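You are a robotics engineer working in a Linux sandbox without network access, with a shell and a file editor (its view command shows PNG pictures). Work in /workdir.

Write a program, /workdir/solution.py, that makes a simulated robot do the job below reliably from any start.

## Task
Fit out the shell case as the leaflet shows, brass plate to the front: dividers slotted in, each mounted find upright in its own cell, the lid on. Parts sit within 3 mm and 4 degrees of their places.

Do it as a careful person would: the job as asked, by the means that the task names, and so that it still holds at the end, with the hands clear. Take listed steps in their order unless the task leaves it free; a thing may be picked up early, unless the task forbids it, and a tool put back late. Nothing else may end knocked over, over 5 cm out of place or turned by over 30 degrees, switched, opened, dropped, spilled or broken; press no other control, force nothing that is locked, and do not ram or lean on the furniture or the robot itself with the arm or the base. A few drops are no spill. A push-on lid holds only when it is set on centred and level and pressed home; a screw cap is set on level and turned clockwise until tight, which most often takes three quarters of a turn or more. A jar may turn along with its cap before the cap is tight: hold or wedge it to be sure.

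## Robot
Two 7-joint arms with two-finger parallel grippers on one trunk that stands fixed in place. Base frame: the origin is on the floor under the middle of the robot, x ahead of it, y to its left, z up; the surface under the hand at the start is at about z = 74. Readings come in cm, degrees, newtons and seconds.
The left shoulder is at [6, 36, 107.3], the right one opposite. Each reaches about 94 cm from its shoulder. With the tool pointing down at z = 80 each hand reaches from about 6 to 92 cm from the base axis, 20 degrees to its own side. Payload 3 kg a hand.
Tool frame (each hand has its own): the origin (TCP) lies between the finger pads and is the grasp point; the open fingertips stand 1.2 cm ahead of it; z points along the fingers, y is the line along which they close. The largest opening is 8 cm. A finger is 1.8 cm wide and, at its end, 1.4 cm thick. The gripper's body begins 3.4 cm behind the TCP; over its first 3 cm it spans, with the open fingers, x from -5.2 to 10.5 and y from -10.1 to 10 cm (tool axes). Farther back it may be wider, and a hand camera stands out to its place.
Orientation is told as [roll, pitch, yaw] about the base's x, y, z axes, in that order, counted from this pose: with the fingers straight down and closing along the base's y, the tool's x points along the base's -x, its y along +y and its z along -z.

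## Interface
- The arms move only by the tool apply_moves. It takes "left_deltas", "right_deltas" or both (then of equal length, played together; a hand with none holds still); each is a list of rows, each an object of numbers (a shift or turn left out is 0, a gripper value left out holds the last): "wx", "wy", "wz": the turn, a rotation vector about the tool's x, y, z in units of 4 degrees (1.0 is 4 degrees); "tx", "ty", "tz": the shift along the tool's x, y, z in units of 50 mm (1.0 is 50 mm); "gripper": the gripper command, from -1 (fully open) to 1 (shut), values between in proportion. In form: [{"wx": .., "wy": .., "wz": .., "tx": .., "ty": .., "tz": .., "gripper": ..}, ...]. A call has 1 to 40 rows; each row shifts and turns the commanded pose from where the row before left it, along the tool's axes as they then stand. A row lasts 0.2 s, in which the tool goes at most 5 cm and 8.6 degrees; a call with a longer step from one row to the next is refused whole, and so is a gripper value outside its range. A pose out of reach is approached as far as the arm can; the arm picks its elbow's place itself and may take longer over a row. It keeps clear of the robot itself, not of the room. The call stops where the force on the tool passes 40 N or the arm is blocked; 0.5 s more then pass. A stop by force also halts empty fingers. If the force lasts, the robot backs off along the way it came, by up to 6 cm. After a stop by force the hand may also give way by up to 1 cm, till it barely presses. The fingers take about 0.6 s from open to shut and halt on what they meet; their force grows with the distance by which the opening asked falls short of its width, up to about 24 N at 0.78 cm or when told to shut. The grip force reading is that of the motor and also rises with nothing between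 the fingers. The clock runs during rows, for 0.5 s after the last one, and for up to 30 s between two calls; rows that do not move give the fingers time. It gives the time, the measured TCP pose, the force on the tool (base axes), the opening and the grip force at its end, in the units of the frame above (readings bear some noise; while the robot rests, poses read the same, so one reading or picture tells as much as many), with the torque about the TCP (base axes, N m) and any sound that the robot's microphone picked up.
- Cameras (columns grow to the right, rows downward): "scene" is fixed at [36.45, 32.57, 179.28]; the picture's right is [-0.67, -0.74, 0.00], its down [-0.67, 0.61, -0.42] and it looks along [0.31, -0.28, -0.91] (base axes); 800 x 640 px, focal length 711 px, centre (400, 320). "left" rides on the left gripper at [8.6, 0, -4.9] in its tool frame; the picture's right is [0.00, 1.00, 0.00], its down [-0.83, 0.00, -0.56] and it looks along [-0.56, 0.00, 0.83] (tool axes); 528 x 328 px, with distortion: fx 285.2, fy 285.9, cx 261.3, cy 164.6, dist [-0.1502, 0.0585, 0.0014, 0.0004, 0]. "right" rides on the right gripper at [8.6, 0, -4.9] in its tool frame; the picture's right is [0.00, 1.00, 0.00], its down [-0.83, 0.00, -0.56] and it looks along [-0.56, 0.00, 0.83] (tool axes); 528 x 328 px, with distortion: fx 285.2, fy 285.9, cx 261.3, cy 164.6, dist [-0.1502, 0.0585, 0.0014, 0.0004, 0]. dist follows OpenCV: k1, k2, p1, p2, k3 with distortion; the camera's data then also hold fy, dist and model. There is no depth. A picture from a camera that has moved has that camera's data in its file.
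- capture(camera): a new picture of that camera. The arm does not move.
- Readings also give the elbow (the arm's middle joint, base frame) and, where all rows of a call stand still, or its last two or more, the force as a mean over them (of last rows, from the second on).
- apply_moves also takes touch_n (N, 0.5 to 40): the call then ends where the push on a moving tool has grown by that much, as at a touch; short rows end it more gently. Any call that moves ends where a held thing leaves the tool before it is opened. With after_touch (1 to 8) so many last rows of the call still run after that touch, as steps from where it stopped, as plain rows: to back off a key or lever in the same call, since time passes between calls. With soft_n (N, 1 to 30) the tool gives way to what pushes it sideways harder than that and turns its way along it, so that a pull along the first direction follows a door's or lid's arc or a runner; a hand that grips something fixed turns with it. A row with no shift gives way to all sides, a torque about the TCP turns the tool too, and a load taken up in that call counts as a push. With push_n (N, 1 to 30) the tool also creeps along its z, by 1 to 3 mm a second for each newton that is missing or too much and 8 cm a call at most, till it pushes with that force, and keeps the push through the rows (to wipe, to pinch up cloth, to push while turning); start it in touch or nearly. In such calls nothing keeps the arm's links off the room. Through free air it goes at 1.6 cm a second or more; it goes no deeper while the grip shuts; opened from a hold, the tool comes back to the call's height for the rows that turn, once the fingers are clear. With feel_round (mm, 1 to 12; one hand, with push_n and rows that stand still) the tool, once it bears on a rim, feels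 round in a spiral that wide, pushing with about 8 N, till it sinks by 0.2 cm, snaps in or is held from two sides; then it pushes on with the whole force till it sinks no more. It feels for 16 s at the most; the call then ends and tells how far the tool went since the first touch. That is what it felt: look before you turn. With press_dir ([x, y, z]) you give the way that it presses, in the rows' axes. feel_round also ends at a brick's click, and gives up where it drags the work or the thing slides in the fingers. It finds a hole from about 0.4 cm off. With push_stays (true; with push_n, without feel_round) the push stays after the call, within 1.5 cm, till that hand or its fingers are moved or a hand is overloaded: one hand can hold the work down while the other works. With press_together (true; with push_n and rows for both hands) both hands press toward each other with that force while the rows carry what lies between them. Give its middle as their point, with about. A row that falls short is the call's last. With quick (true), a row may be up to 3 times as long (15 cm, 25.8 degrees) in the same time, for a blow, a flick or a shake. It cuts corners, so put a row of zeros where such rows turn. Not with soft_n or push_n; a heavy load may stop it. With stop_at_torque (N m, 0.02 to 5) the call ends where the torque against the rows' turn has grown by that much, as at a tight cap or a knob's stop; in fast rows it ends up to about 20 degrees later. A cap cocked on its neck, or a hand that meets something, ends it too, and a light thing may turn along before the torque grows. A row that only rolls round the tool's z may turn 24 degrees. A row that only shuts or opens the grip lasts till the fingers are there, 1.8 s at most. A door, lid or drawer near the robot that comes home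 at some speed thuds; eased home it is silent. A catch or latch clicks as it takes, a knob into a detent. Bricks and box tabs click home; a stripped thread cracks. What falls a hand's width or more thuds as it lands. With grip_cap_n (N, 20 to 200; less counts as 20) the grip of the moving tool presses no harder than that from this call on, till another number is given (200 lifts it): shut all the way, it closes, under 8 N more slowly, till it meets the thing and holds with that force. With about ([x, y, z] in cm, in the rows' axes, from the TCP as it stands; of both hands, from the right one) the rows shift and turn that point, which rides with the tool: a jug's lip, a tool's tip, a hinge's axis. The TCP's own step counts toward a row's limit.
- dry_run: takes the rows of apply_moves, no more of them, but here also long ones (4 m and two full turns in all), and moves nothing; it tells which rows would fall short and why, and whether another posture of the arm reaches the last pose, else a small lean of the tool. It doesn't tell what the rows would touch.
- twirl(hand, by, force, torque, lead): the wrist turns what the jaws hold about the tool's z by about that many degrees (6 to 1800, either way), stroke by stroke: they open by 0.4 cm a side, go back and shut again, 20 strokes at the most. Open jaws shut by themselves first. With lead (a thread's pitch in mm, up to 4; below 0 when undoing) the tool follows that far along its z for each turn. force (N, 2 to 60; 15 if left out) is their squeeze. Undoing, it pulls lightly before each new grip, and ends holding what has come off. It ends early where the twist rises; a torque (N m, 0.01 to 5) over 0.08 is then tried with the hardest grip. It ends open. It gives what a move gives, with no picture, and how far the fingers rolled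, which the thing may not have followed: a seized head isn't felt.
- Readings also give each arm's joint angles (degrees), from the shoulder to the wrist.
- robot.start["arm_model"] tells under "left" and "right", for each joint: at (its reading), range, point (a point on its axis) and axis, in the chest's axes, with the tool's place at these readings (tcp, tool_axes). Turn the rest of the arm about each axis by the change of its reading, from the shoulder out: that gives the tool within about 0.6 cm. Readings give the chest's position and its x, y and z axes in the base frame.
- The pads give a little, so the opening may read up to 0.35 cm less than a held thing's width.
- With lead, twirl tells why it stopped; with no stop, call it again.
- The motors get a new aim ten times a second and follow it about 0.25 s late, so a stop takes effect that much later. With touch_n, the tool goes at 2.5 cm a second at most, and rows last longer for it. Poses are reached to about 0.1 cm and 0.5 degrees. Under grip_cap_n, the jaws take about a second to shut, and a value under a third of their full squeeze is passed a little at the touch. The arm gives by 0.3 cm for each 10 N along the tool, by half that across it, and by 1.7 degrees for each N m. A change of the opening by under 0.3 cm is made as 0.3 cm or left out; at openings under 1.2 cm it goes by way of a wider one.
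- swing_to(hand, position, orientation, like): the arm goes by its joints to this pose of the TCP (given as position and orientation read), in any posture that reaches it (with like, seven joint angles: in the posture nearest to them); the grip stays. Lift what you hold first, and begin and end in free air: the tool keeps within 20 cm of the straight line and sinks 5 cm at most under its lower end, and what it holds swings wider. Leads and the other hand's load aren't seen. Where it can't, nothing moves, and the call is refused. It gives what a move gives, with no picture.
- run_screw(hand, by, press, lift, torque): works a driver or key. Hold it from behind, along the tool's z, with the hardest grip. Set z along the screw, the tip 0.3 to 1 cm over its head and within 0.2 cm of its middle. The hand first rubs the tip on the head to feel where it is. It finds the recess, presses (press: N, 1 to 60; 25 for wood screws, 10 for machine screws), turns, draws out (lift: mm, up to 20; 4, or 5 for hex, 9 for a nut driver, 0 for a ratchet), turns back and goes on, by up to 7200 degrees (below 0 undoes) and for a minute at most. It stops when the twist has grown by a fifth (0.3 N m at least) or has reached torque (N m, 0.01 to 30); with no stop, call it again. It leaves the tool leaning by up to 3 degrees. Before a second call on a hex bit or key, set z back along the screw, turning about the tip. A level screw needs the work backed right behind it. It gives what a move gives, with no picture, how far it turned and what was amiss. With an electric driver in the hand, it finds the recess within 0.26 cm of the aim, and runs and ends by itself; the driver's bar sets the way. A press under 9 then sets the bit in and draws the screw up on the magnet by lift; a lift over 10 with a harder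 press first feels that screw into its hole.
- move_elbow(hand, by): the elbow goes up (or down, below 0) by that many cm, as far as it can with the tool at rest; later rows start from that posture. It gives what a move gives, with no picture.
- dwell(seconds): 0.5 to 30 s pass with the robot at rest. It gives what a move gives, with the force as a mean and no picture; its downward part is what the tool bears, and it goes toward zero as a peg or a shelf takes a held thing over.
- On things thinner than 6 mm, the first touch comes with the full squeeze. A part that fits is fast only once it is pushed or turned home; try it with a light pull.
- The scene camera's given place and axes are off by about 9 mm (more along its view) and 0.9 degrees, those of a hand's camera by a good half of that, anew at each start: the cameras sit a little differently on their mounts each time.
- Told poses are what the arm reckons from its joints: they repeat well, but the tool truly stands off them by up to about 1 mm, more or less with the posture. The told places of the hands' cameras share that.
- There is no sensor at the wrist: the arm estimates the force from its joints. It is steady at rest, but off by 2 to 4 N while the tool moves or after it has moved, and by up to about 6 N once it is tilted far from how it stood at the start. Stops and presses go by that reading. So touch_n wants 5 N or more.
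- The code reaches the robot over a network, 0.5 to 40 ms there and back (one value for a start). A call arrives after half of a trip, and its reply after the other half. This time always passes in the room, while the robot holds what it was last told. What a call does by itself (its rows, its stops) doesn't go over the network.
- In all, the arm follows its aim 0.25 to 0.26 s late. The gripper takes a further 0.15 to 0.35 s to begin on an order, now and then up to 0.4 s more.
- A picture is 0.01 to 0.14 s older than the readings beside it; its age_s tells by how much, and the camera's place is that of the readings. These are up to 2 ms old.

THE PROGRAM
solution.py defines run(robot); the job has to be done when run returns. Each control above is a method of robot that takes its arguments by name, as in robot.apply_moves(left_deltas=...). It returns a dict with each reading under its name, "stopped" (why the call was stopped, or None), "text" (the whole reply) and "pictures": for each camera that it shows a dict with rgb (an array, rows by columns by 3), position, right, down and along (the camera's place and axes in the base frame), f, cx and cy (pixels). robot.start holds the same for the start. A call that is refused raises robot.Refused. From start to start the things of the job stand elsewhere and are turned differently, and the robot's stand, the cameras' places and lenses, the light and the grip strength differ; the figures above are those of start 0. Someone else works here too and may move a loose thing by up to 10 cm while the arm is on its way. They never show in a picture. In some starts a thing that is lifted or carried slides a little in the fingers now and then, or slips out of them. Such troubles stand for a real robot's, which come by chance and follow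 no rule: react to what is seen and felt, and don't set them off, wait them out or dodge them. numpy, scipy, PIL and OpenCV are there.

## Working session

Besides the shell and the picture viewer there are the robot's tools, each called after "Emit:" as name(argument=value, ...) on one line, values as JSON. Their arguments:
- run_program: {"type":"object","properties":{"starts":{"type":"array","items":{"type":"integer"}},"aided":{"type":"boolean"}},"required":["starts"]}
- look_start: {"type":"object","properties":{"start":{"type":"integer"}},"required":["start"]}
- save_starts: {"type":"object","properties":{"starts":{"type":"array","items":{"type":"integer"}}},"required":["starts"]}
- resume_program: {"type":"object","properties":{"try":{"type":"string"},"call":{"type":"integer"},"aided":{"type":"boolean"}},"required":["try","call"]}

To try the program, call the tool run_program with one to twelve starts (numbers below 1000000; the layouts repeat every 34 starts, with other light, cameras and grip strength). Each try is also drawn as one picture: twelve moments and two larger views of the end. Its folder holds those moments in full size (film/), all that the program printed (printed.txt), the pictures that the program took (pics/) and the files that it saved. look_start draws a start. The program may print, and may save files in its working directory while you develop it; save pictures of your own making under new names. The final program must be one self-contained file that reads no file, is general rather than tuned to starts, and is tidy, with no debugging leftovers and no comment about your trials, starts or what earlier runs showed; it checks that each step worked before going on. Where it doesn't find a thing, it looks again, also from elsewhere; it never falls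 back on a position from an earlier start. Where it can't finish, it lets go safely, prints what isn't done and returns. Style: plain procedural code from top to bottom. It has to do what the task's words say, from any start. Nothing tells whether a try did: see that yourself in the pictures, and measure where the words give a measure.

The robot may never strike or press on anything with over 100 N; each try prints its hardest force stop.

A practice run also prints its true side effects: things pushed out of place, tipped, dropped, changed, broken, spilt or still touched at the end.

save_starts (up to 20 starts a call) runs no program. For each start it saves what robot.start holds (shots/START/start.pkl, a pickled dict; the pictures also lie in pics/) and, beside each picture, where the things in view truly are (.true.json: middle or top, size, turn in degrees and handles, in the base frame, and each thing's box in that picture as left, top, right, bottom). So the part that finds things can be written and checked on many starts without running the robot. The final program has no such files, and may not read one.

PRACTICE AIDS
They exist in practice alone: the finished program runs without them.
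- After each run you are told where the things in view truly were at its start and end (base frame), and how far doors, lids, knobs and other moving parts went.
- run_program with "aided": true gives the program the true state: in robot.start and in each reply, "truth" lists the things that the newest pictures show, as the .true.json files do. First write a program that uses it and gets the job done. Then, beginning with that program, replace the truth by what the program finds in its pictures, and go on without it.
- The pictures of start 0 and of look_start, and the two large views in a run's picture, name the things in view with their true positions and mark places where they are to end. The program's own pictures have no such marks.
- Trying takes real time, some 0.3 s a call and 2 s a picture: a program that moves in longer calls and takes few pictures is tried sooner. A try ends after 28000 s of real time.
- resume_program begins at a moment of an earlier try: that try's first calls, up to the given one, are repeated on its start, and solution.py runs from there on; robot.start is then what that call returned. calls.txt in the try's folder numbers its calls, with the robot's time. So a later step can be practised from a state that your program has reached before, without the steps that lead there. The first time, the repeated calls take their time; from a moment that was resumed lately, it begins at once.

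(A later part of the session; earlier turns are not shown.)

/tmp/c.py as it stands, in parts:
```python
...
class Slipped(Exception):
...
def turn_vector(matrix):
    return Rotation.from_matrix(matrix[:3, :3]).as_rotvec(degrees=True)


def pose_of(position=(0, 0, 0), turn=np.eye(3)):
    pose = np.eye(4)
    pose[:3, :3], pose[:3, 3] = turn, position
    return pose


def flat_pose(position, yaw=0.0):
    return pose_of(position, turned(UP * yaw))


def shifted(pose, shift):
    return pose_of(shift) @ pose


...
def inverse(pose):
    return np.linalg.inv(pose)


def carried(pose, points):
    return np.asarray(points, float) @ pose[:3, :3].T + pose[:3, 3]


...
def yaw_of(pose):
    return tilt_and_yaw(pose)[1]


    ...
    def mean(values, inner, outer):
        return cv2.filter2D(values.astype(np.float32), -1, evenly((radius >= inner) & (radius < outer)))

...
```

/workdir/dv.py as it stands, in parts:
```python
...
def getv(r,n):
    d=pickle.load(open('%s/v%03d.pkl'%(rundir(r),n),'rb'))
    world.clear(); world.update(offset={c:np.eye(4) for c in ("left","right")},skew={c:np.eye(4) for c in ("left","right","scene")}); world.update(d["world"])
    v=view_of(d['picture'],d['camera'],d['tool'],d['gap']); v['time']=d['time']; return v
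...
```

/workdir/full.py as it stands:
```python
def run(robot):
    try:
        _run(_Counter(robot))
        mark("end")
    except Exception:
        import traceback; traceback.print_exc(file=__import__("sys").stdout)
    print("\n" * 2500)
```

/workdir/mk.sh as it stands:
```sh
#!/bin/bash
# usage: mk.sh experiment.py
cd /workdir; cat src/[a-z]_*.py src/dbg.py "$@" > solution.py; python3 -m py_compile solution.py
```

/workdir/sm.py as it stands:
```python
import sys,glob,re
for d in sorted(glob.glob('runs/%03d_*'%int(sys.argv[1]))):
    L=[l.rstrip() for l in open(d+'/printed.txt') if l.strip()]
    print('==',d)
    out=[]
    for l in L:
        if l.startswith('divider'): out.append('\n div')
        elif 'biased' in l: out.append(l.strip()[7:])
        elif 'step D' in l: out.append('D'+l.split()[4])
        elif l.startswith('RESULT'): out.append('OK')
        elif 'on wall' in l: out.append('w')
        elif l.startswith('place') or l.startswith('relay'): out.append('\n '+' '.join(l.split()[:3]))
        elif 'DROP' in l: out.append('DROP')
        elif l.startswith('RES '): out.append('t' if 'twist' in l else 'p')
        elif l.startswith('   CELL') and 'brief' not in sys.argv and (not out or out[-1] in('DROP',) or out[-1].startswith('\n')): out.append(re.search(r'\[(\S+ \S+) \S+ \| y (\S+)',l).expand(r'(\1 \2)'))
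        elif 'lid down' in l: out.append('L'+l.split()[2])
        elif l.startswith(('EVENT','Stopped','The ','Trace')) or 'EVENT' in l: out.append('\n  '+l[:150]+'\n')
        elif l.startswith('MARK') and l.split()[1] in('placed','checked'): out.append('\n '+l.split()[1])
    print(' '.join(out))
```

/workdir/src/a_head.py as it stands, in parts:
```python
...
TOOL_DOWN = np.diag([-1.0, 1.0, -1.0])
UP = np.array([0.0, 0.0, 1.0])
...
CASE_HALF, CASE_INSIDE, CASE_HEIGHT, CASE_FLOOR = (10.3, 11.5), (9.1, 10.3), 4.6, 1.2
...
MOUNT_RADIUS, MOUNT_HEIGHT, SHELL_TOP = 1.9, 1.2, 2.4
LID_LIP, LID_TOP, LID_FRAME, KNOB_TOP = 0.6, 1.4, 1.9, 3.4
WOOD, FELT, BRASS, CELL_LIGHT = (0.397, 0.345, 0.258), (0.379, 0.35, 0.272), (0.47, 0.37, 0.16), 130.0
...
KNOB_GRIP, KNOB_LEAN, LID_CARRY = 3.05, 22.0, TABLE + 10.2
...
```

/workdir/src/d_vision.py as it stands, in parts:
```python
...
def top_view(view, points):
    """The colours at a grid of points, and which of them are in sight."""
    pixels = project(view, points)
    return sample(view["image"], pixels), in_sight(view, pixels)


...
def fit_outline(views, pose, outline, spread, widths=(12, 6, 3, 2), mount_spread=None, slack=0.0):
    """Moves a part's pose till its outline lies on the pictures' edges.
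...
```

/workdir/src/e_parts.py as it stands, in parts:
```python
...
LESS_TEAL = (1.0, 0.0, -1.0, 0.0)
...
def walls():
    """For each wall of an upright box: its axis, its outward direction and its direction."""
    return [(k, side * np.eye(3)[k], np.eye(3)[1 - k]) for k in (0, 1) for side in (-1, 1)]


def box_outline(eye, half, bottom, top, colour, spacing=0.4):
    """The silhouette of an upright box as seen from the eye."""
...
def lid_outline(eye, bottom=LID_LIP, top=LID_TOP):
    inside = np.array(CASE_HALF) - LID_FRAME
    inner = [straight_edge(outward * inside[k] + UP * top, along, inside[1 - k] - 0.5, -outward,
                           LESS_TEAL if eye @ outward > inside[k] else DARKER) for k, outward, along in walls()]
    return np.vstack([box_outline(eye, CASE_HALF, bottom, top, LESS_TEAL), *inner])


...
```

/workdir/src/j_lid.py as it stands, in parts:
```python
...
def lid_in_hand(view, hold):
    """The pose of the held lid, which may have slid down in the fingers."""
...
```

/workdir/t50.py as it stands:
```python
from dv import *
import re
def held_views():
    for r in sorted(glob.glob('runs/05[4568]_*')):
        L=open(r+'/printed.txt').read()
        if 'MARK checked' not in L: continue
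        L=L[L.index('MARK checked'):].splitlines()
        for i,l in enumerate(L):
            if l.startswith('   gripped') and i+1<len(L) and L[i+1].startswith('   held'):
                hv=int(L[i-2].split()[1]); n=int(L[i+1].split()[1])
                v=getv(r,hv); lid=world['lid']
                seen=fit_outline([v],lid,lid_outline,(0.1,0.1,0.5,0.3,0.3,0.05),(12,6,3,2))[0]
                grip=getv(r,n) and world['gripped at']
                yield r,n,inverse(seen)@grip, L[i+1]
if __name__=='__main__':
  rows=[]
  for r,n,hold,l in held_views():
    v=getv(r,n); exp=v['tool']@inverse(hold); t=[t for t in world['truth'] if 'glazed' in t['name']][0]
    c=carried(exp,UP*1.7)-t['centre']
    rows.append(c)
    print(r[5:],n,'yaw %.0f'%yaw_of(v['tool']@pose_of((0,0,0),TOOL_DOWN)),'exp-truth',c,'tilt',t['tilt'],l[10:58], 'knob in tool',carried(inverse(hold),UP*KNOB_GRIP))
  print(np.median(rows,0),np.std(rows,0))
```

```bash
cd /workdir; cat > t51.py <<'E'
from dv import *
from t50 import held_views
def knob_outline(eye):
    e=lid_outline(eye+UP*KNOB_GRIP); e[:,2]-=KNOB_GRIP; return e
def outer_outline(eye):
    e=box_outline(eye+UP*KNOB_GRIP,CASE_HALF,LID_LIP,LID_TOP,LESS_TEAL); e[:,2]-=KNOB_GRIP; return e
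K=pose_of(UP*KNOB_GRIP)
res={}
for r,n,hold,l in held_views():
    line=r[5:]
    for tag,ol,sp in (('4dof',knob_outline,(1,1,2,0,0,.3)),('3dof',knob_outline,(1,1,2,0,0,0)),('outer4',outer_outline,(1,1,2,0,0,.3)),('outer3',outer_outline,(1,1,2,0,0,0))):
        o=[]
        for m in (n,n+1):
            v=getv(r,m); exp=v['tool']@inverse(hold)@K
            p,s,d=fit_outline([v],exp,ol,sp,(24,12,6,3,2))
            e=inverse(exp)@p; T=inverse(v['tool'])[:3,:3]@exp[:3,:3]; hd=flat_pose((0,0,0),yaw_of(hold@pose_of((0,0,0),TOOL_DOWN)))
            o.append((*(turn_vector(e)@hd[:3,:3]),e[2,3],s))
        res.setdefault(tag,[]).append(o)
        if tag in('4dof','outer3'): line+=' | %s %s'%(np.array(o[0]),np.array(o[1]))
    print(line)
for t,o in res.items():
    o=np.array(o); print(t,'mean',o.mean((0,1)),'std',o.std((0,1)),'diff',(o[:,0]-o[:,1]).std(0))
E
python3 t51.py
```

```text
054_start106 | [-0.39 -0.25 -0.39  0.03  0.73] [-0.41 -0.2  -0.46  0.03  0.71] | [-0.32  0.14  0.22 -0.    1.  ] [-0.38  0.21  0.22  0.    1.  ]
054_start108 | [ 0.22  0.51 -0.34 -0.03  0.7 ] [ 0.19  0.55 -0.4  -0.03  0.7 ] | [0.36 0.3  0.1  0.   1.  ] [0.37 0.33 0.02 0.   1.  ]
055_start110 | [ 0.22 -0.14 -0.06  0.01  0.69] [ 0.36 -0.14 -0.04  0.02  0.69] | [0.29 0.54 0.04 0.   1.  ] [0.38 0.6  0.09 0.   1.  ]
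055_start111 | [-0.44  0.42 -0.49  0.03  0.64] [-0.45  0.6  -0.48  0.03  0.67] | [-0.6   0.5   0.46 -0.    0.97] [-0.61  0.61  0.44  0.    0.97]
055_start112 | [ 0.11 -0.65 -0.14  0.    0.66] [ 0.11 -0.67 -0.09  0.    0.66] | [0.26 0.22 0.   0.   0.9 ] [ 0.18  0.31  0.13 -0.    0.9 ]
055_start114 | [ 0.29 -0.11 -0.33  0.06  0.94] [ 0.25 -0.16 -0.27  0.05  0.83] | [0.23 0.61 0.06 0.   1.  ] [0.27 0.56 0.02 0.   1.  ]
055_start116 | [ 0.32 -0.45 -0.12  0.04  0.71] [ 0.21 -0.52 -0.15  0.04  0.71] | [0.39 0.38 0.03 0.   1.  ] [0.32 0.31 0.03 0.   1.  ]
055_start117 | [-0.03 -0.03 -0.1  -0.04  0.63] [-0.01 -0.02 -0.09 -0.04  0.66] | [-0.21  0.36 -0.19  0.    1.  ] [-0.21  0.38 -0.15  0.    1.  ]
055_start119 | [ 0.01 -0.35 -0.09 -0.02  0.71] [ 0.22 -0.25 -0.06 -0.01  0.7 ] | [ 0.16  0.15 -0.02  0.    1.  ] [0.31 0.28 0.07 0.   1.  ]
058_start120 | [ 0.34  1.72  0.32 -0.23  0.6 ] [ 0.55  0.43  0.22 -0.03  0.74] | [ 0.48  0.4  -0.37  0.    1.  ] [ 0.46  0.42 -0.34  0.    1.  ]
058_start121 | [ 0.09 -0.07  0.29 -0.    0.76] [ 0.19  0.01  0.27 -0.    0.76] | [0.23 0.36 0.39 0.   1.  ] [0.31 0.42 0.39 0.   1.  ]
058_start122 | [-0.59 -0.    0.16 -0.02  0.78] [-0.42 -0.05  0.14 -0.02  0.78] | [-0.2   0.34  0.24 -0.    1.  ] [-0.07  0.32  0.25  0.    1.  ]
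058_start124 | [-0.06 -0.38  0.04 -0.02  0.68] [ 0.02 -0.35  0.05 -0.02  0.69] | [-0.01  0.31  0.22  0.    1.  ] [0.03 0.38 0.25 0.   1.  ]
058_start126 | [0.06 0.29 0.08 0.03 0.68] [0.04 0.31 0.22 0.03 0.67] | [ 0.04  0.58 -0.14  0.    1.  ] [ 0.01  0.61 -0.04  0.    1.  ]
058_start126 | [ 0.56  1.68 -0.1  -0.31  0.65] [ 0.58  0.54 -0.56 -0.14  0.63] | [ 0.24  0.21 -0.13  0.    0.97] [ 0.17  0.28 -0.11  0.    0.97]
058_start127 | [ 0.42 -0.14  0.38 -0.    0.76] [ 0.49 -0.06  0.37 -0.01  0.76] | [ 0.42  0.03 -0.13  0.    1.  ] [ 0.57  0.08 -0.15  0.    0.94]
4dof mean [ 0.1   0.06 -0.07 -0.02  0.71] std [0.31 0.54 0.26 0.08 0.07] diff [0.09 0.42 0.12 0.06 0.05]
3dof mean [ 0.07 -0.07 -0.05 -0.    0.69] std [0.34 0.38 0.24 0.   0.07] diff [0.25 0.07 0.11 0.   0.03]
outer4 mean [ 0.09  0.11 -0.01  0.04  1.  ] std [0.29 0.19 0.2  0.03 0.  ] diff [0.07 0.05 0.04 0.01 0.  ]
outer3 mean [ 0.12  0.36  0.06 -0.    0.99] std [0.3  0.15 0.21 0.   0.03] diff [0.08 0.05 0.05 0.   0.01]
```

```bash
cd /workdir; cat > t52.py <<'E'
from dv import *
from t50 import held_views
def outer_outline(eye):
    e=box_outline(eye+UP*KNOB_GRIP,CASE_HALF,LID_LIP,LID_TOP,LESS_TEAL); e[:,2]-=KNOB_GRIP; return e
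K=pose_of(UP*KNOB_GRIP)
ims=[]
for r,n,hold,l in held_views():
    v=getv(r,n); exp=v['tool']@inverse(hold)@K
    p=fit_outline([v],exp,outer_outline,(1,1,2,0,0,.3),(24,12,6,3,2))[0]@inverse(K)
    eye=carried(inverse(p),v['pose'][:3,3]); line=r[5:]+' eye %s'%eye
    for k,outward,along in walls():
        if eye@outward<=0: continue
        ws=np.arange(1.4,2.6,0.01); ts=np.linspace(-5,5,60)+eye@along*0.3
        P=outward*(CASE_HALF[k]-ws)[:,None,None]+along*ts[None,:,None]+UP*LID_TOP
        c,seen=top_view(v,carried(p,P)); c=(c.sum(-1)*seen).sum(1)/np.maximum(seen.sum(1),1)
        g=-np.gradient(ndimage.gaussian_filter1d(c,2)); line+=' | k%d w=%.2f g=%.1f'%(k,ws[g.argmax()],g.max())
    print(line)
E
python3 t52.py
```

```text
054_start106 eye [ 4.37  4.89 11.91] | k0 w=1.97 g=17.9 | k1 w=1.96 g=16.0
054_start108 eye [-4.68 -4.11  9.86] | k0 w=1.96 g=33.7 | k1 w=1.93 g=31.8
055_start110 eye [-4.01 -4.88 10.67] | k0 w=1.95 g=28.5 | k1 w=1.95 g=27.7
055_start111 eye [ 4.78  4.25 11.49] | k0 w=1.98 g=31.0 | k1 w=1.91 g=24.0
055_start112 eye [-4.35 -5.05 11.64] | k0 w=1.96 g=33.0 | k1 w=1.97 g=33.6
055_start114 eye [ 4.64  4.65 10.11] | k0 w=2.48 g=6.3 | k1 w=1.95 g=23.3
055_start116 eye [-4.18 -4.79 10.43] | k0 w=1.94 g=31.2 | k1 w=1.96 g=26.2
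055_start117 eye [-4.49  4.66 11.09] | k0 w=1.95 g=38.9 | k1 w=1.94 g=9.2
055_start119 eye [-4.11 -4.55 10.68] | k0 w=1.95 g=30.7 | k1 w=1.95 g=28.8
058_start120 eye [-4.4   4.87 10.86] | k0 w=1.97 g=29.8 | k1 w=1.93 g=9.0
058_start121 eye [-4.16 -4.56 10.1 ] | k0 w=1.94 g=31.6 | k1 w=1.94 g=27.8
058_start122 eye [4.39 4.59 9.82] | k0 w=1.96 g=30.2 | k1 w=1.92 g=28.5
058_start124 eye [-4.05 -5.08 11.57] | k0 w=1.96 g=30.4 | k1 w=1.95 g=24.6
058_start126 eye [ 4.58  4.94 11.13] | k0 w=2.45 g=8.7 | k1 w=1.94 g=14.8
058_start126 eye [-4.48 -4.62 11.16] | k0 w=1.95 g=21.7 | k1 w=1.97 g=17.7
058_start127 eye [-3.86  4.6  11.51] | k0 w=1.97 g=29.4 | k1 w=1.94 g=10.7
```

```bash
cd /workdir; sed -i 's/LID_FRAME, KNOB_TOP = 0.6, 1.4, 1.9, 3.4/LID_FRAME, KNOB_TOP = 0.6, 1.4, 1.95, 3.4/' src/a_head.py; sed -i "s/('3dof',knob_outline,(1,1,2,0,0,0))/('6dof',knob_outline,(1,1,2,.3,.3,.3))/; s/if tag in('4dof','outer3')/if tag in('4dof','6dof')/" t51.py; python3 t51.py
```

```text
054_start106 | [-0.33 -0.09 -0.03  0.04  1.  ] [-0.39  0.03 -0.04  0.03  0.96] | [-0.13 -0.04  0.01  0.05  1.  ] [-0.11  0.04 -0.02  0.05  1.  ]
054_start108 | [ 0.35 -0.01 -0.01  0.05  1.  ] [ 0.32  0.05 -0.07  0.05  1.  ] | [0.17 0.06 0.06 0.06 1.  ] [ 0.15  0.09 -0.01  0.06  1.  ]
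055_start110 | [ 0.58 -0.24 -0.17  0.08  1.  ] [ 0.7  -0.25 -0.15  0.09  1.  ] | [0.14 0.06 0.01 0.03 1.  ] [0.16 0.16 0.08 0.03 1.  ]
055_start111 | [-0.47 -0.18  0.04  0.07  0.92] [-0.5  -0.01  0.03  0.06  0.92] | [0.04 0.12 0.12 0.03 0.95] [0.01 0.25 0.11 0.02 0.98]
055_start112 | [ 0.28 -0.08 -0.03  0.06  1.  ] [0.22 0.01 0.05 0.05 1.  ] | [ 0.23  0.11 -0.    0.06  0.96] [-0.64  0.42  0.29 -0.06  0.94]
055_start114 | [ 0.24 -0.1  -0.02  0.06  1.  ] [ 0.27 -0.15 -0.06  0.07  1.  ] | [-0.09 -0.07  0.09  0.02  1.  ] [-0.   -0.16  0.02  0.03  1.  ]
055_start116 | [ 0.67 -0.59 -0.26  0.12  1.  ] [ 0.57 -0.66 -0.3   0.12  0.97] | [ 0.07 -0.03  0.09  0.04  1.  ] [ 0.06 -0.09  0.05  0.05  1.  ]
055_start117 | [-0.37 -0.06  0.06  0.06  0.98] [-0.36 -0.02  0.08  0.05  0.99] | [-0.16 -0.05 -0.01  0.03  0.98] [-0.22 -0.07  0.04  0.04  1.  ]
055_start119 | [ 0.41 -0.52 -0.26  0.06  1.  ] [ 0.62 -0.4  -0.16  0.06  1.  ] | [ 0.1  -0.15 -0.05  0.02  1.  ] [ 0.15 -0.03  0.05  0.01  1.  ]
058_start120 | [-0.01  1.95 -0.61 -0.32  0.77] [ 0.28  0.14 -0.13  0.    0.98] | [-0.67  0.75 -0.07 -0.24  0.89] [ 0.05  0.03 -0.05  0.03  0.98]
058_start121 | [ 0.28 -0.17 -0.02  0.06  1.  ] [ 0.37 -0.1  -0.05  0.06  1.  ] | [ 0.09 -0.22  0.01  0.04  1.  ] [ 0.15 -0.17  0.01  0.03  1.  ]
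058_start122 | [-0.18 -0.04  0.06  0.04  1.  ] [-0.03 -0.11  0.04  0.04  1.  ] | [ 0.15 -0.12 -0.07  0.02  1.  ] [ 0.21 -0.16 -0.05  0.02  1.  ]
058_start124 | [0.02 0.2  0.06 0.03 0.97] [0.09 0.26 0.08 0.03 0.99] | [0.01 0.12 0.06 0.03 0.97] [0.07 0.2  0.07 0.03 0.99]
058_start126 | [ 0.07 -0.02 -0.11  0.05  0.82] [ 0.05 -0.01  0.    0.05  0.8 ] | [-0.    0.09 -0.09  0.04  0.52] [ 0.02  0.21 -0.07  0.04  0.53]
058_start126 | [-0.08 -0.04 -0.1  -0.02  0.91] [-0.18 -0.32 -0.19  0.03  0.97] | [-0.04  0.15 -0.06 -0.01  0.88] [-0.    0.06 -0.15  0.05  0.97]
058_start127 | [ 0.54  0.19 -0.23 -0.03  0.96] [ 0.68  0.39 -0.26 -0.06  0.96] | [ 0.08 -0.08 -0.08  0.01  1.  ] [ 0.13 -0.03 -0.03  0.01  1.  ]
4dof mean [ 0.15 -0.03 -0.09  0.04  0.96] std [0.36 0.42 0.15 0.07 0.06] diff [0.11 0.46 0.13 0.08 0.05]
6dof mean [0.   0.04 0.01 0.02 0.95] std [0.2  0.19 0.08 0.05 0.12] diff [0.28 0.21 0.09 0.07 0.03]
outer4 mean [ 0.14  0.08 -0.03  0.02  1.  ] std [0.3  0.15 0.15 0.03 0.  ] diff [0.07 0.06 0.05 0.01 0.  ]
outer3 mean [ 0.16  0.19  0.01 -0.    0.98] std [0.32 0.14 0.16 0.   0.03] diff [0.08 0.05 0.06 0.   0.01]
```

```bash
cd /workdir; cat > t53.py <<'E'
from dv import *
from t50 import held_views
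import io,contextlib
lid_in_hand.__globals__['pt']=lambda n:None
o=[]
for r,n,hold,l in held_views():
    g=inverse(hold); k=carried(g,UP*KNOB_GRIP); g=shifted(g,(0,-k[1],0)); line=r[5:]
    h=hold
    for m in (n,n+1):
        v=getv(r,m); v['n']=m
        with contextlib.redirect_stdout(io.StringIO()): p=lid_in_hand(v,h)
        h=inverse(p)@v['tool']
        e=inverse(v['tool']@g)@p; o.append((*carried(e,UP*KNOB_GRIP)-UP*KNOB_GRIP,*turn_vector(e))); line+=' %s'%np.array(o[-1])
    print(line)
print(np.std(o,0))
E
python3 t53.py
```

```text
054_start106 [-0.   -0.01  0.05  0.06  0.12  0.01] [-0.01 -0.01  0.05  0.1   0.06 -0.02]
054_start108 [ 0.05 -0.02  0.06  0.06  0.16  0.06] [ 0.05 -0.02  0.06  0.04  0.16 -0.01]
055_start110 [ 0.07 -0.05  0.03  0.02  0.14  0.02] [ 0.07 -0.05  0.03  0.01  0.23  0.07]
055_start111 [-0.05  0.05  0.03  0.07 -0.11  0.12] [-0.05  0.05  0.02  0.18 -0.18  0.11]
055_start112 [ 0.05 -0.01  0.05  0.03  0.23  0.01] [ 0.05 -0.    0.05 -0.04  0.28  0.09]
055_start114 [ 0.04 -0.    0.02  0.01  0.11  0.09] [ 0.04  0.    0.03 -0.11  0.11  0.02]
055_start116 [ 0.04 -0.    0.04  0.04  0.02  0.1 ] [ 0.05 -0.    0.04  0.08 -0.03  0.06]
055_start117 [ 0.05  0.07  0.02 -0.13  0.09 -0.02] [ 0.05  0.07  0.04 -0.18  0.11  0.03]
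055_start119 [ 0.02  0.01  0.02  0.14 -0.03 -0.03] [0.01 0.01 0.02 0.16 0.09 0.04]
058_start120 [ 0.06  0.06  0.02  0.05 -0.03 -0.06] [ 0.06  0.05  0.03  0.06 -0.02 -0.05]
058_start121 [-0.01 -0.02  0.03  0.19 -0.09  0.03] [-0.01 -0.03  0.04  0.27 -0.01 -0.01]
058_start122 [-0.01  0.05  0.02 -0.19 -0.03 -0.07] [-0.01  0.04  0.02 -0.28 -0.04 -0.06]
058_start124 [-0.03  0.02  0.03 -0.09  0.09  0.06] [-0.03  0.02  0.03 -0.1   0.18  0.07]
058_start126 [-0.01  0.    0.04  0.02 -0.01 -0.09] [-0.    0.    0.04  0.07 -0.01  0.03]
058_start126 [ 0.06  0.01  0.06  0.06 -0.02 -0.11] [ 0.07  0.02  0.05 -0.03  0.04 -0.16]
058_start127 [-0.05 -0.04  0.01 -0.   -0.12 -0.08] [-0.04 -0.03  0.01  0.06 -0.12 -0.03]
[0.04 0.03 0.01 0.11 0.11 0.07]
```

```bash
cd /workdir; ./mk.sh full.py
```

```text
(no output)
```

Emit:
run_program(starts=[123,128,129,130,131,132,133,134], aided=true)

```text
start 123: the program ran to its end; ended at 1778 s after 1033 calls; force stops 2, the hardest at 94 N; side effects: none; picture: runs/059_start123/film.png
truly, at the start (base frame, cm): long divider middle [80.5, 32.4, 76.1], turned -94.0 degrees; short divider middle [82.6, -23.5, 76.1], turned -90.0 degrees; long divider middle [85.3, 32.1, 76.1], turned -94.0 degrees; short divider middle [87.4, -23.5, 76.1], turned -90.0 degrees; mounted pink scallop middle [68.3, -31.3, 75.8], turned -90.0 degrees; mounted green sea glass middle [54.6, -16.6, 75.3], turned -21.0 degrees; mounted white sand dollar middle [78.5, -22.3, 75.7], turned -20.0 degrees; mounted brown cockle middle [54.8, -29.8, 75.6], turned 85.0 degrees; mounted orange starfish middle [77.9, -12.4, 75.8], turned 2.0 degrees; mounted purple scallop middle [62.9, -30.9, 75.8], turned -2.0 degrees; mounted blue sea glass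 middle [75.8, -31.3, 75.6], turned -67.0 degrees; mounted beige whelk middle [71.9, -11.3, 76.1], turned 126.0 degrees; mounted yellow cockle middle [68.3, -23.5, 75.9], turned -113.0 degrees; glazed case lid middle [65.6, 33.3, 76.5], turned -94.0 degrees; shell case middle [73.8, 4.5, 76.3], turned -90.0 degrees; case lid board middle [70.7, 33.0, 74.8], turned -94.0 degrees
truly, at the end (base frame, cm): long divider middle [67.1, 3.8, 76.5], turned 89.0 degrees; short divider middle [70.2, 7.2, 76.5], turned 0.0 degrees; long divider middle [73.3, 3.7, 76.5], turned -91.0 degrees; short divider middle [70.1, 0.3, 76.5], turned -1.0 degrees; mounted pink scallop middle [76.4, 10.8, 76.2], turned -90.0 degrees; mounted green sea glass middle [76.4, 3.6, 76.0], turned -91.0 degrees; mounted white sand dollar middle [76.9, -3.3, 76.1], turned -19.0 degrees; mounted brown cockle middle [70.2, 10.8, 76.3], turned -91.0 degrees; mounted orange starfish middle [70.2, 3.7, 76.2], turned -20.0 degrees; mounted purple scallop middle [70.2, -3.2, 76.2], turned -91.0 degrees; mounted blue sea glass middle [64.0, 10.7, 76.0], turned -91.0 degrees; mounted beige whelk middle [63.9, 3.8, 76.5], turned -91.0 degrees; mounted yellow cockle middle [63.8, -3.3, 76.3], turned -91.0 degrees; glazed case lid middle [70.2, 3.8, 79.7], turned -90.0 degrees; case lid board middle [71.0, 31.6, 74.8], turned -95.0 degrees; mounted shell board middle [72.8, -23.5, 74.8], turned -90.0 degrees

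start 128: the program ran to its end; ended at 1478 s after 865 calls; force stops 0; side effects: none; picture: runs/059_start128/film.png
truly, at the start (base frame, cm): long divider middle [81.9, 30.8, 76.1], turned -93.0 degrees; short divider middle [82.6, -23.5, 76.1], turned -90.0 degrees; long divider middle [86.7, 30.6, 76.1], turned -93.0 degrees; short divider middle [87.4, -23.5, 76.1], turned -90.0 degrees; mounted pink scallop middle [63.8, -29.8, 75.8], turned 90.0 degrees; mounted green sea glass middle [56.5, -9.9, 75.5], turned 48.0 degrees; mounted white sand dollar middle [78.6, -22.5, 75.7], turned 59.0 degrees; mounted brown cockle middle [54.6, -31.0, 75.6], turned -68.0 degrees; mounted orange starfish middle [77.3, -12.1, 75.8], turned -45.0 degrees; mounted purple scallop middle [56.2, -23.8, 75.8], turned -152.0 degrees; mounted blue sea glass middle [70.3, -30.6, 75.6], turned -155.0 degrees; mounted beige whelk middle [68.3, -15.7, 76.1], turned -44.0 degrees; mounted yellow cockle middle [71.0, -23.9, 75.9], turned 24.0 degrees; glazed case lid middle [66.9, 31.6, 76.5], turned -93.0 degrees; shell case middle [73.8, 4.5, 76.3], turned -90.0 degrees; case lid board middle [72.1, 31.3, 74.8], turned -93.0 degrees
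truly, at the end (base frame, cm): long divider middle [72.7, 5.0, 76.5], turned -90.0 degrees; short divider middle [69.6, 8.5, 76.5], turned -179.0 degrees; long divider middle [66.5, 4.9, 76.5], turned -89.0 degrees; short divider middle [69.6, 1.5, 76.5], turned -180.0 degrees; mounted pink scallop middle [75.7, 12.2, 76.2], turned -89.0 degrees; mounted green sea glass middle [75.8, 5.0, 76.0], turned -91.0 degrees; mounted white sand dollar middle [75.9, -1.9, 76.1], turned 55.0 degrees; mounted brown cockle middle [69.6, 11.9, 76.3], turned -88.0 degrees; mounted orange starfish middle [69.6, 5.0, 76.2], turned -18.0 degrees; mounted purple scallop middle [69.6, -1.8, 76.2], turned -89.0 degrees; mounted blue sea glass middle [63.4, 11.8, 76.0], turned -92.0 degrees; mounted beige whelk middle [63.3, 4.9, 76.5], turned -89.0 degrees; mounted yellow cockle middle [63.4, -2.0, 76.3], turned -90.0 degrees; glazed case lid middle [69.6, 4.9, 79.7], turned -89.0 degrees; case lid board middle [72.2, 31.3, 74.8], turned -93.0 degrees; mounted shell board middle [72.7, -23.5, 74.8], turned -90.0 degrees

start 129: the program ran to its end; ended at 1378 s after 823 calls; force stops 0; side effects: none; picture: runs/059_start129/film.png
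truly, at the start (base frame, cm): long divider middle [82.0, 32.7, 76.1], turned -89.0 degrees; short divider middle [82.6, -23.5, 76.1], turned -90.0 degrees; long divider middle [86.8, 32.7, 76.1], turned -89.0 degrees; short divider middle [87.4, -23.5, 76.1], turned -90.0 degrees; mounted pink scallop middle [68.3, -31.3, 75.8], turned -90.0 degrees; mounted green sea glass middle [54.7, -10.2, 75.3], turned -162.0 degrees; mounted white sand dollar middle [78.3, -24.3, 75.7], turned -162.0 degrees; mounted brown cockle middle [57.2, -32.7, 75.9], turned 66.0 degrees; mounted orange starfish middle [75.8, -15.7, 75.8], turned -113.0 degrees; mounted purple scallop middle [63.3, -24.3, 75.8], turned -70.0 degrees; mounted blue sea glass middle [75.8, -31.3, 75.6], turned -67.0 degrees; mounted beige whelk middle [68.3, -15.7, 76.1], turned -44.0 degrees; mounted yellow cockle middle [69.8, -24.3, 75.9], turned 18.0 degrees; glazed case lid middle [67.0, 32.6, 76.5], turned -89.0 degrees; mounted shell board middle [72.8, -23.5, 74.8], turned -90.0 degrees; shell case middle [73.8, 4.5, 76.3], turned -90.0 degrees
truly, at the end (base frame, cm): long divider middle [73.0, 4.7, 76.5], turned -92.0 degrees; short divider middle [70.1, 8.3, 76.5], turned -2.0 degrees; long divider middle [66.8, 5.0, 76.5], turned -92.0 degrees; short divider middle [69.8, 1.4, 76.5], turned -3.0 degrees; mounted pink scallop middle [76.4, 11.6, 76.2], turned -92.0 degrees; mounted green sea glass middle [76.0, 4.5, 76.0], turned -93.0 degrees; mounted white sand dollar middle [75.8, -2.4, 76.1], turned -164.0 degrees; mounted brown cockle middle [70.2, 11.9, 76.3], turned -92.0 degrees; mounted orange starfish middle [69.9, 4.8, 76.2], turned -93.0 degrees; mounted purple scallop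 middle [69.6, -2.0, 76.2], turned -92.0 degrees; mounted blue sea glass middle [64.0, 11.9, 76.0], turned -92.0 degrees; mounted beige whelk middle [63.8, 5.1, 76.5], turned -90.0 degrees; mounted yellow cockle middle [63.4, -2.0, 76.3], turned -93.0 degrees; glazed case lid middle [69.9, 4.8, 79.7], turned -92.0 degrees; case lid board middle [72.2, 32.7, 74.8], turned -89.0 degrees; mounted shell board middle [72.8, -23.6, 74.8], turned -91.0 degrees

start 130: the program ran to its end; ended at 1263 s after 750 calls; force stops 0; side effects: none; picture: runs/059_start130/film.png
truly, at the start (base frame, cm): long divider middle [81.5, 31.3, 76.1], turned -95.0 degrees; short divider middle [82.6, -23.5, 76.1], turned -90.0 degrees; long divider middle [86.3, 30.9, 76.1], turned -95.0 degrees; short divider middle [87.4, -23.5, 76.1], turned -90.0 degrees; mounted pink scallop middle [68.3, -31.3, 75.8], turned -90.0 degrees; mounted green sea glass middle [57.4, -10.0, 75.5], turned 82.0 degrees; mounted white sand dollar middle [75.8, -23.5, 75.7], turned -90.0 degrees; mounted brown cockle middle [62.9, -37.6, 75.6], turned 6.0 degrees; mounted orange starfish middle [78.1, -18.0, 75.8], turned 167.0 degrees; mounted purple scallop middle [60.8, -23.5, 75.8], turned -44.0 degrees; mounted blue sea glass middle [74.1, -31.8, 75.6], turned 68.0 degrees; mounted beige whelk middle [69.6, -12.8, 76.1], turned 176.0 degrees; mounted yellow cockle middle [67.1, -20.2, 75.9], turned 11.0 degrees; glazed case lid middle [66.6, 32.6, 76.5], turned -95.0 degrees; shell case middle [73.8, 4.5, 76.3], turned -90.0 degrees; case lid board middle [71.8, 32.2, 74.8], turned -95.0 degrees
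truly, at the end (base frame, cm): long divider middle [73.2, 4.6, 76.5], turned -90.0 degrees; short divider middle [70.1, 8.1, 76.5], turned 180.0 degrees; long divider middle [67.0, 4.7, 76.5], turned -90.0 degrees; short divider middle [70.1, 1.1, 76.5], turned 0.0 degrees; mounted pink scallop middle [76.2, 11.8, 76.2], turned -90.0 degrees; mounted green sea glass middle [76.3, 4.8, 76.0], turned -91.0 degrees; mounted white sand dollar middle [76.1, -2.4, 76.1], turned -91.0 degrees; mounted brown cockle middle [70.0, 11.7, 76.3], turned -91.0 degrees; mounted orange starfish middle [70.1, 4.7, 76.2], turned -163.0 degrees; mounted purple scallop middle [69.9, -2.3, 76.2], turned -90.0 degrees; mounted blue sea glass middle [64.1, 11.7, 76.0], turned -91.0 degrees; mounted beige whelk middle [63.9, 4.7, 76.5], turned -92.0 degrees; mounted yellow cockle middle [63.8, -2.3, 76.3], turned -90.0 degrees; glazed case lid middle [70.1, 4.7, 79.7], turned -90.0 degrees; case lid board middle [69.9, 32.3, 74.8], turned -95.0 degrees; mounted shell board middle [72.8, -23.5, 74.8], turned -90.0 degrees

start 131: the program ran to its end; ended at 1280 s after 775 calls; force stops 0; side effects: none; picture: runs/059_start131/film.png
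truly, at the start (base frame, cm): long divider middle [81.5, 29.1, 76.1], turned -91.0 degrees; short divider middle [82.6, -28.5, 76.1], turned -90.0 degrees; long divider middle [86.3, 29.1, 76.1], turned -91.0 degrees; short divider middle [87.4, -28.5, 76.1], turned -90.0 degrees; mounted pink scallop middle [68.3, -36.3, 75.8], turned -90.0 degrees; mounted green sea glass middle [58.0, -15.9, 75.6], turned -125.0 degrees; mounted white sand dollar middle [75.8, -28.5, 75.7], turned -90.0 degrees; mounted brown cockle middle [56.5, -22.2, 75.9], turned 98.0 degrees; mounted orange starfish middle [76.9, -21.8, 75.8], turned 52.0 degrees; mounted purple scallop middle [58.0, -32.8, 75.8], turned 129.0 degrees; mounted blue sea glass middle [74.8, -36.8, 75.6], turned -105.0 degrees; mounted beige whelk middle [68.6, -17.7, 76.1], turned -134.0 degrees; mounted yellow cockle middle [68.3, -28.5, 75.9], turned -113.0 degrees; glazed case lid middle [66.5, 29.3, 76.5], turned -91.0 degrees; case lid board middle [71.7, 29.3, 74.8], turned -91.0 degrees; shell case middle [73.8, -0.5, 76.3], turned -90.0 degrees
truly, at the end (base frame, cm): long divider middle [73.1, -0.3, 76.5], turned -90.0 degrees; short divider middle [70.0, 3.2, 76.5], turned 0.0 degrees; long divider middle [66.9, -0.3, 76.5], turned -90.0 degrees; short divider middle [70.0, -3.9, 76.5], turned -1.0 degrees; mounted pink scallop middle [76.1, 6.7, 76.2], turned -90.0 degrees; mounted green sea glass middle [76.1, -0.4, 76.0], turned -91.0 degrees; mounted white sand dollar middle [76.1, -7.4, 76.1], turned -91.0 degrees; mounted brown cockle middle [69.9, 6.6, 76.3], turned -88.0 degrees; mounted orange starfish middle [70.0, -0.5, 76.2], turned 51.0 degrees; mounted purple scallop middle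 [70.0, -7.2, 76.2], turned -90.0 degrees; mounted blue sea glass middle [63.8, 6.8, 76.0], turned -90.0 degrees; mounted beige whelk middle [63.8, -0.2, 76.5], turned -91.0 degrees; mounted yellow cockle middle [63.8, -13.6, 75.5], turned -66.0 degrees; glazed case lid middle [65.0, 29.4, 76.5], turned -91.0 degrees; case lid board middle [70.2, 29.3, 74.8], turned -91.0 degrees; mounted shell board middle [72.8, -28.5, 74.8], turned -90.0 degrees

start 132: the program ran to its end; ended at 1417 s after 855 calls; force stops 0; side effects: none; picture: runs/059_start132/film.png
truly, at the start (base frame, cm): long divider middle [81.0, 41.9, 76.1], turned -95.0 degrees; short divider middle [82.6, -13.5, 76.1], turned -90.0 degrees; long divider middle [85.7, 41.5, 76.1], turned -95.0 degrees; short divider middle [87.4, -13.5, 76.1], turned -90.0 degrees; mounted pink scallop middle [68.3, -21.3, 75.8], turned -90.0 degrees; mounted green sea glass middle [59.2, -0.6, 75.6], turned -78.0 degrees; mounted white sand dollar middle [75.8, -13.5, 75.7], turned -90.0 degrees; mounted brown cockle middle [61.6, -25.1, 75.9], turned -155.0 degrees; mounted orange starfish middle [75.8, -5.7, 75.8], turned -113.0 degrees; mounted purple scallop middle [55.0, -13.7, 75.6], turned -165.0 degrees; mounted blue sea glass middle [77.7, -21.7, 75.6], turned 151.0 degrees; mounted beige whelk middle [68.3, -5.7, 76.1], turned -44.0 degrees; mounted yellow cockle middle [69.3, -12.3, 75.9], turned -161.0 degrees; glazed case lid middle [66.0, 43.3, 76.5], turned -95.0 degrees; mounted shell board middle [72.8, -13.5, 74.8], turned -90.0 degrees; shell case middle [73.8, 14.5, 76.3], turned -90.0 degrees
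truly, at the end (base frame, cm): long divider middle [72.8, 14.9, 76.5], turned -89.0 degrees; short divider middle [69.7, 18.4, 76.5], turned -179.0 degrees; long divider middle [66.6, 14.8, 76.5], turned 91.0 degrees; short divider middle [69.8, 11.4, 76.5], turned 1.0 degrees; mounted pink scallop middle [75.8, 22.1, 76.2], turned -89.0 degrees; mounted green sea glass middle [75.9, 14.9, 76.0], turned -90.0 degrees; mounted white sand dollar middle [76.0, 8.0, 76.1], turned -90.0 degrees; mounted brown cockle middle [69.5, 21.9, 76.3], turned -89.0 degrees; mounted orange starfish middle [69.7, 14.8, 76.2], turned -92.0 degrees; mounted purple scallop middle [69.7, 8.0, 76.2], turned -88.0 degrees; mounted blue sea glass middle [63.5, 21.7, 76.0], turned -89.0 degrees; mounted beige whelk middle [63.5, 14.9, 76.5], turned -90.0 degrees; mounted yellow cockle middle [63.6, 7.9, 76.3], turned -90.0 degrees; glazed case lid middle [69.8, 14.8, 79.7], turned -89.0 degrees; case lid board middle [70.2, 43.0, 74.8], turned -96.0 degrees; shell case middle [69.7, 14.9, 76.3], turned -89.0 degrees

start 133: the program ran to its end; ended at 1226 s after 745 calls; force stops 0; side effects: none; picture: runs/059_start133/film.png
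truly, at the start (base frame, cm): long divider middle [81.1, 38.9, 76.1], turned -95.0 degrees; short divider middle [82.6, -18.5, 76.1], turned -90.0 degrees; long divider middle [85.9, 38.4, 76.1], turned -95.0 degrees; short divider middle [87.4, -18.5, 76.1], turned -90.0 degrees; mounted pink scallop middle [68.3, -26.3, 75.8], turned -90.0 degrees; mounted green sea glass middle [61.4, -7.0, 75.6], turned -76.0 degrees; mounted white sand dollar middle [75.8, -18.5, 75.7], turned -90.0 degrees; mounted brown cockle middle [56.0, -22.2, 75.9], turned 120.0 degrees; mounted orange starfish middle [78.1, -13.1, 75.8], turned 172.0 degrees; mounted purple scallop middle [59.8, -15.6, 75.8], turned 175.0 degrees; mounted blue sea glass middle [75.8, -26.3, 75.6], turned -67.0 degrees; mounted beige whelk middle [68.3, -10.7, 76.1], turned -44.0 degrees; mounted yellow cockle middle [68.3, -18.5, 75.9], turned -113.0 degrees; glazed case lid middle [66.1, 40.3, 76.5], turned -95.0 degrees; mounted shell board middle [72.8, -18.5, 74.8], turned -90.0 degrees; shell case middle [73.8, 9.5, 76.3], turned -90.0 degrees
truly, at the end (base frame, cm): long divider middle [73.0, 9.8, 76.5], turned -90.0 degrees; short divider middle [70.0, 13.3, 76.5], turned 180.0 degrees; long divider middle [66.8, 9.8, 76.5], turned 90.0 degrees; short divider middle [69.9, 6.3, 76.5], turned 0.0 degrees; mounted pink scallop middle [76.0, 16.8, 76.2], turned -89.0 degrees; mounted green sea glass middle [76.1, 9.8, 76.0], turned -90.0 degrees; mounted white sand dollar middle [76.0, 2.7, 76.1], turned -90.0 degrees; mounted brown cockle middle [69.9, 16.9, 76.3], turned -90.0 degrees; mounted orange starfish middle [70.1, 9.8, 76.2], turned -163.0 degrees; mounted purple scallop middle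 [69.8, 2.9, 76.2], turned -91.0 degrees; mounted blue sea glass middle [63.7, 16.9, 76.0], turned -91.0 degrees; mounted beige whelk middle [63.9, 9.9, 76.5], turned -90.0 degrees; mounted yellow cockle middle [63.7, 2.9, 76.3], turned -91.0 degrees; glazed case lid middle [69.9, 9.8, 79.7], turned -90.0 degrees; case lid board middle [70.2, 39.9, 74.8], turned -95.0 degrees

start 134: the program ran to its end; ended at 1633 s after 953 calls; force stops 1, the hardest at 40 N; side effects: none; picture: runs/059_start134/film.png
truly, at the start (base frame, cm): long divider middle [86.1, 38.6, 76.1], turned -88.0 degrees; short divider middle [87.0, -18.5, 76.1], turned -91.0 degrees; long divider middle [90.9, 38.8, 76.1], turned -88.0 degrees; short divider middle [91.8, -18.5, 76.1], turned -91.0 degrees; mounted pink scallop middle [72.6, -26.1, 75.8], turned -91.0 degrees; mounted green sea glass middle [61.5, -12.2, 75.6], turned -99.0 degrees; mounted white sand dollar middle [81.4, -17.6, 75.7], turned 104.0 degrees; mounted brown cockle middle [59.5, -28.8, 75.7], turned -66.0 degrees; mounted orange starfish middle [79.7, -6.6, 75.8], turned 110.0 degrees; mounted purple scallop middle [66.7, -29.9, 75.8], turned -18.0 degrees; mounted blue sea glass middle [81.6, -26.7, 75.6], turned -16.0 degrees; mounted beige whelk middle [72.8, -10.5, 76.1], turned -45.0 degrees; mounted yellow cockle middle [72.7, -18.3, 75.9], turned -114.0 degrees; glazed case lid middle [71.1, 38.1, 76.5], turned -88.0 degrees; shell case middle [78.8, 9.5, 76.3], turned -90.0 degrees; mounted shell board middle [77.2, -18.4, 74.8], turned -91.0 degrees
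truly, at the end (base frame, cm): long divider middle [77.9, 10.2, 76.5], turned -89.0 degrees; short divider middle [74.8, 13.6, 76.5], turned -179.0 degrees; long divider middle [71.7, 10.1, 76.5], turned -89.0 degrees; short divider middle [74.9, 6.6, 76.5], turned -179.0 degrees; mounted pink scallop middle [80.7, 17.2, 76.2], turned -87.0 degrees; mounted green sea glass middle [80.9, 10.2, 76.0], turned -91.0 degrees; mounted white sand dollar middle [81.0, 3.0, 76.1], turned 126.0 degrees; mounted brown cockle middle [74.7, 17.2, 76.3], turned -89.0 degrees; mounted orange starfish middle [74.8, 10.0, 76.2], turned 125.0 degrees; mounted purple scallop middle [74.9, 3.1, 76.2], turned -90.0 degrees; mounted blue sea glass middle [68.5, 17.0, 76.0], turned -90.0 degrees; mounted beige whelk middle [68.7, 10.0, 76.5], turned -88.0 degrees; mounted yellow cockle middle [68.7, 3.0, 76.3], turned -89.0 degrees; glazed case lid middle [74.8, 10.0, 79.7], turned -89.0 degrees; case lid board middle [76.2, 38.3, 74.8], turned -88.0 degrees
```

```bash
cd /workdir; python3 sm.py 59 brief; python3 chk.py 59 2>&1 | tail -30
```

```text
== runs/059_start123

 relay green sea 
 relay brown cockle 
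 relay beige whelk 
 div 
  EVENT call 144 t=292 left [79.69 35.95 82.66 | y -92.73 t 0.29 -0.21] gap 0.0 stopped in row 6 (left hand): the held thing left the tool; the commande
 
  EVENT slip 1 view 32 [79.69 35.95 82.66] long divider [77.1, 32.7, 75.0] y-3 t90; long divider [84.4, 32.2, 76.1] y-3 t0
 
 div w D0.00 OK 
  EVENT call 241 t=475 left [77.22 38.11 76.39 | y -4.13 t 0.19 -0.11] gap 0.03 stopped in row 11 (left hand): the force on the tool passed its limit at
 
  EVENT elbow left [24.0, 61.48, 116.8] [-70.0, 72.9, 91.3, 110.4, -34.4, 59.3, -153.0] [66.46, 25.44, 104.17]
 w D0.00 OK 
 div w D0.04 OK 
 div w D-0.01 OK 
 place green sea 
 place white sand t p 
 place brown cockle 
 place brown cockle p 
 place orange starfish 
  EVENT call 675 t=1173 left [65.58 3.85 78.50 | y -4.33 t -0.19 0.11] gap 0.0 stopped in row 5 (left hand): the force on the tool passed its limit at 4
 t 
 place blue sea 
 place beige whelk t p 
 place yellow cockle 
  EVENT call 803 t=1375 right [59.08 -3.26 79.91 | y 37.63 t -0.02 -0.14] gap 3.25 stopped in row 4 (right hand): the held thing left the tool; the comm
 
  EVENT slip 2 view 117 [59.08 -3.26 79.91] yellow cockle [59.0, -3.1, 76.3] y-11 t0; beige whelk [59.1, 3.9, 76.5] y-1 t0
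 t p 
 relay pink scallop 
 place pink scallop 
 place purple scallop 
 placed 
 checked L0
== runs/059_start128

 relay green sea 
 relay green sea 
 relay brown cockle 
 relay purple scallop 
 div w D-0.01 OK 
 div w D-0.00 OK 
 div w D-0.01 OK 
 div w D0.00 OK 
 place green sea 
 place white sand 
 place brown cockle 
 place orange starfish p 
 place purple scallop p 
 place blue sea 
 place beige whelk 
 place yellow cockle 
 relay pink scallop 
 place pink scallop 
 placed p t p 
 checked L0
== runs/059_start129

 relay green sea 
 div w D0.00 OK 
 div w D-0.01 OK 
 div w D0.02 OK 
 div w D-0.04 OK 
 place green sea 
 place white sand 
 place brown cockle 
 place orange starfish p 
 place purple scallop 
 place blue sea 
 place beige whelk 
 place yellow cockle 
 relay pink scallop 
 place pink scallop 
 placed t p p p 
 checked L0
== runs/059_start130

 relay green sea 
 relay brown cockle 
 div w D-0.03 OK 
 div w D-0.05 OK 
 div w D-0.01 OK 
 div w D-0.00 OK 
 place green sea 
 place white sand 
 place brown cockle 
 place orange starfish 
 place purple scallop 
 place blue sea 
 place beige whelk 
 place yellow cockle 
 relay pink scallop 
 place pink scallop 
 placed p 
 checked L0
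== runs/059_start131

 relay green sea 
 div w D0.01 OK 
 div w D0.01 OK 
 div w D-0.03 OK 
 div w D0.01 OK 
 place pink scallop 
 place green sea 
 place white sand 
 place brown cockle 
 place orange starfish 
 place purple scallop 
 place blue sea t 
 place beige whelk t p 
 place yellow cockle 
  EVENT call 674 t=1102 right [59.20 -8.91 81.35 | y 35.77 t -0.34 0.13] gap 3.34 stopped in row 9 (right hand): the held thing left the tool; the comma
 
  EVENT slip 1 view 100 [59.2  -8.91 81.35] yellow cockle [62.4, -13.7, 75.5] y-14 t14; purple scallop [65.1, -7.3, 76.2] y0 t0
 
 relay yellow cockle 
 relay yellow cockle 
 relay yellow cockle 
 relay yellow cockle 
 relay yellow cockle 
 relay yellow cockle 
 relay yellow cockle 
 relay yellow cockle 
  Stopped: the yellow cockle is not in its cell. Not fitted: the yellow cockle, the lid.

== runs/059_start132

 relay green sea 
 relay purple scallop 
 div w D0.01 OK 
 div w D-0.01 OK 
 div w D0.01 OK 
 div w D0.02 OK 
 place green sea 
 place white sand 
 place brown cockle t 
 place orange starfish p 
 place purple scallop 
 place purple scallop 
 place blue sea 
 place beige whelk 
 place yellow cockle 
 relay pink scallop 
 place pink scallop 
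 placed p p p t 
 checked L0
== runs/059_start133

 relay brown cockle 
 div w D-0.01 OK 
 div w D-0.01 OK 
 div w D0.00 OK 
 div w D-0.04 OK 
 place green sea 
 place white sand 
 place brown cockle p 
 place orange starfish p 
 place purple scallop 
 place blue sea 
 place beige whelk 
 place yellow cockle 
 relay pink scallop 
 place pink scallop 
 placed 
 checked L0
== runs/059_start134

 relay brown cockle 
 div w D-0.04 OK 
 div w D-0.03 OK 
 div w D-0.03 OK 
 div w D-0.00 OK 
 place green sea 
 place brown cockle t 
 place orange starfish p 
 place purple scallop 
 place blue sea t 
 place beige whelk p 
 place yellow cockle 
 relay pink scallop 
 place pink scallop 
 relay white sand 
 place white sand t 
 placed p p p p p p 
 checked L0 
  EVENT call 934 t=1582 right [56.66 -18.16 75.60 | y -0.32 t 0.20 -0.00] gap 6.96 stopped in row 21 (right hand): the force on the tool passed its limi
```

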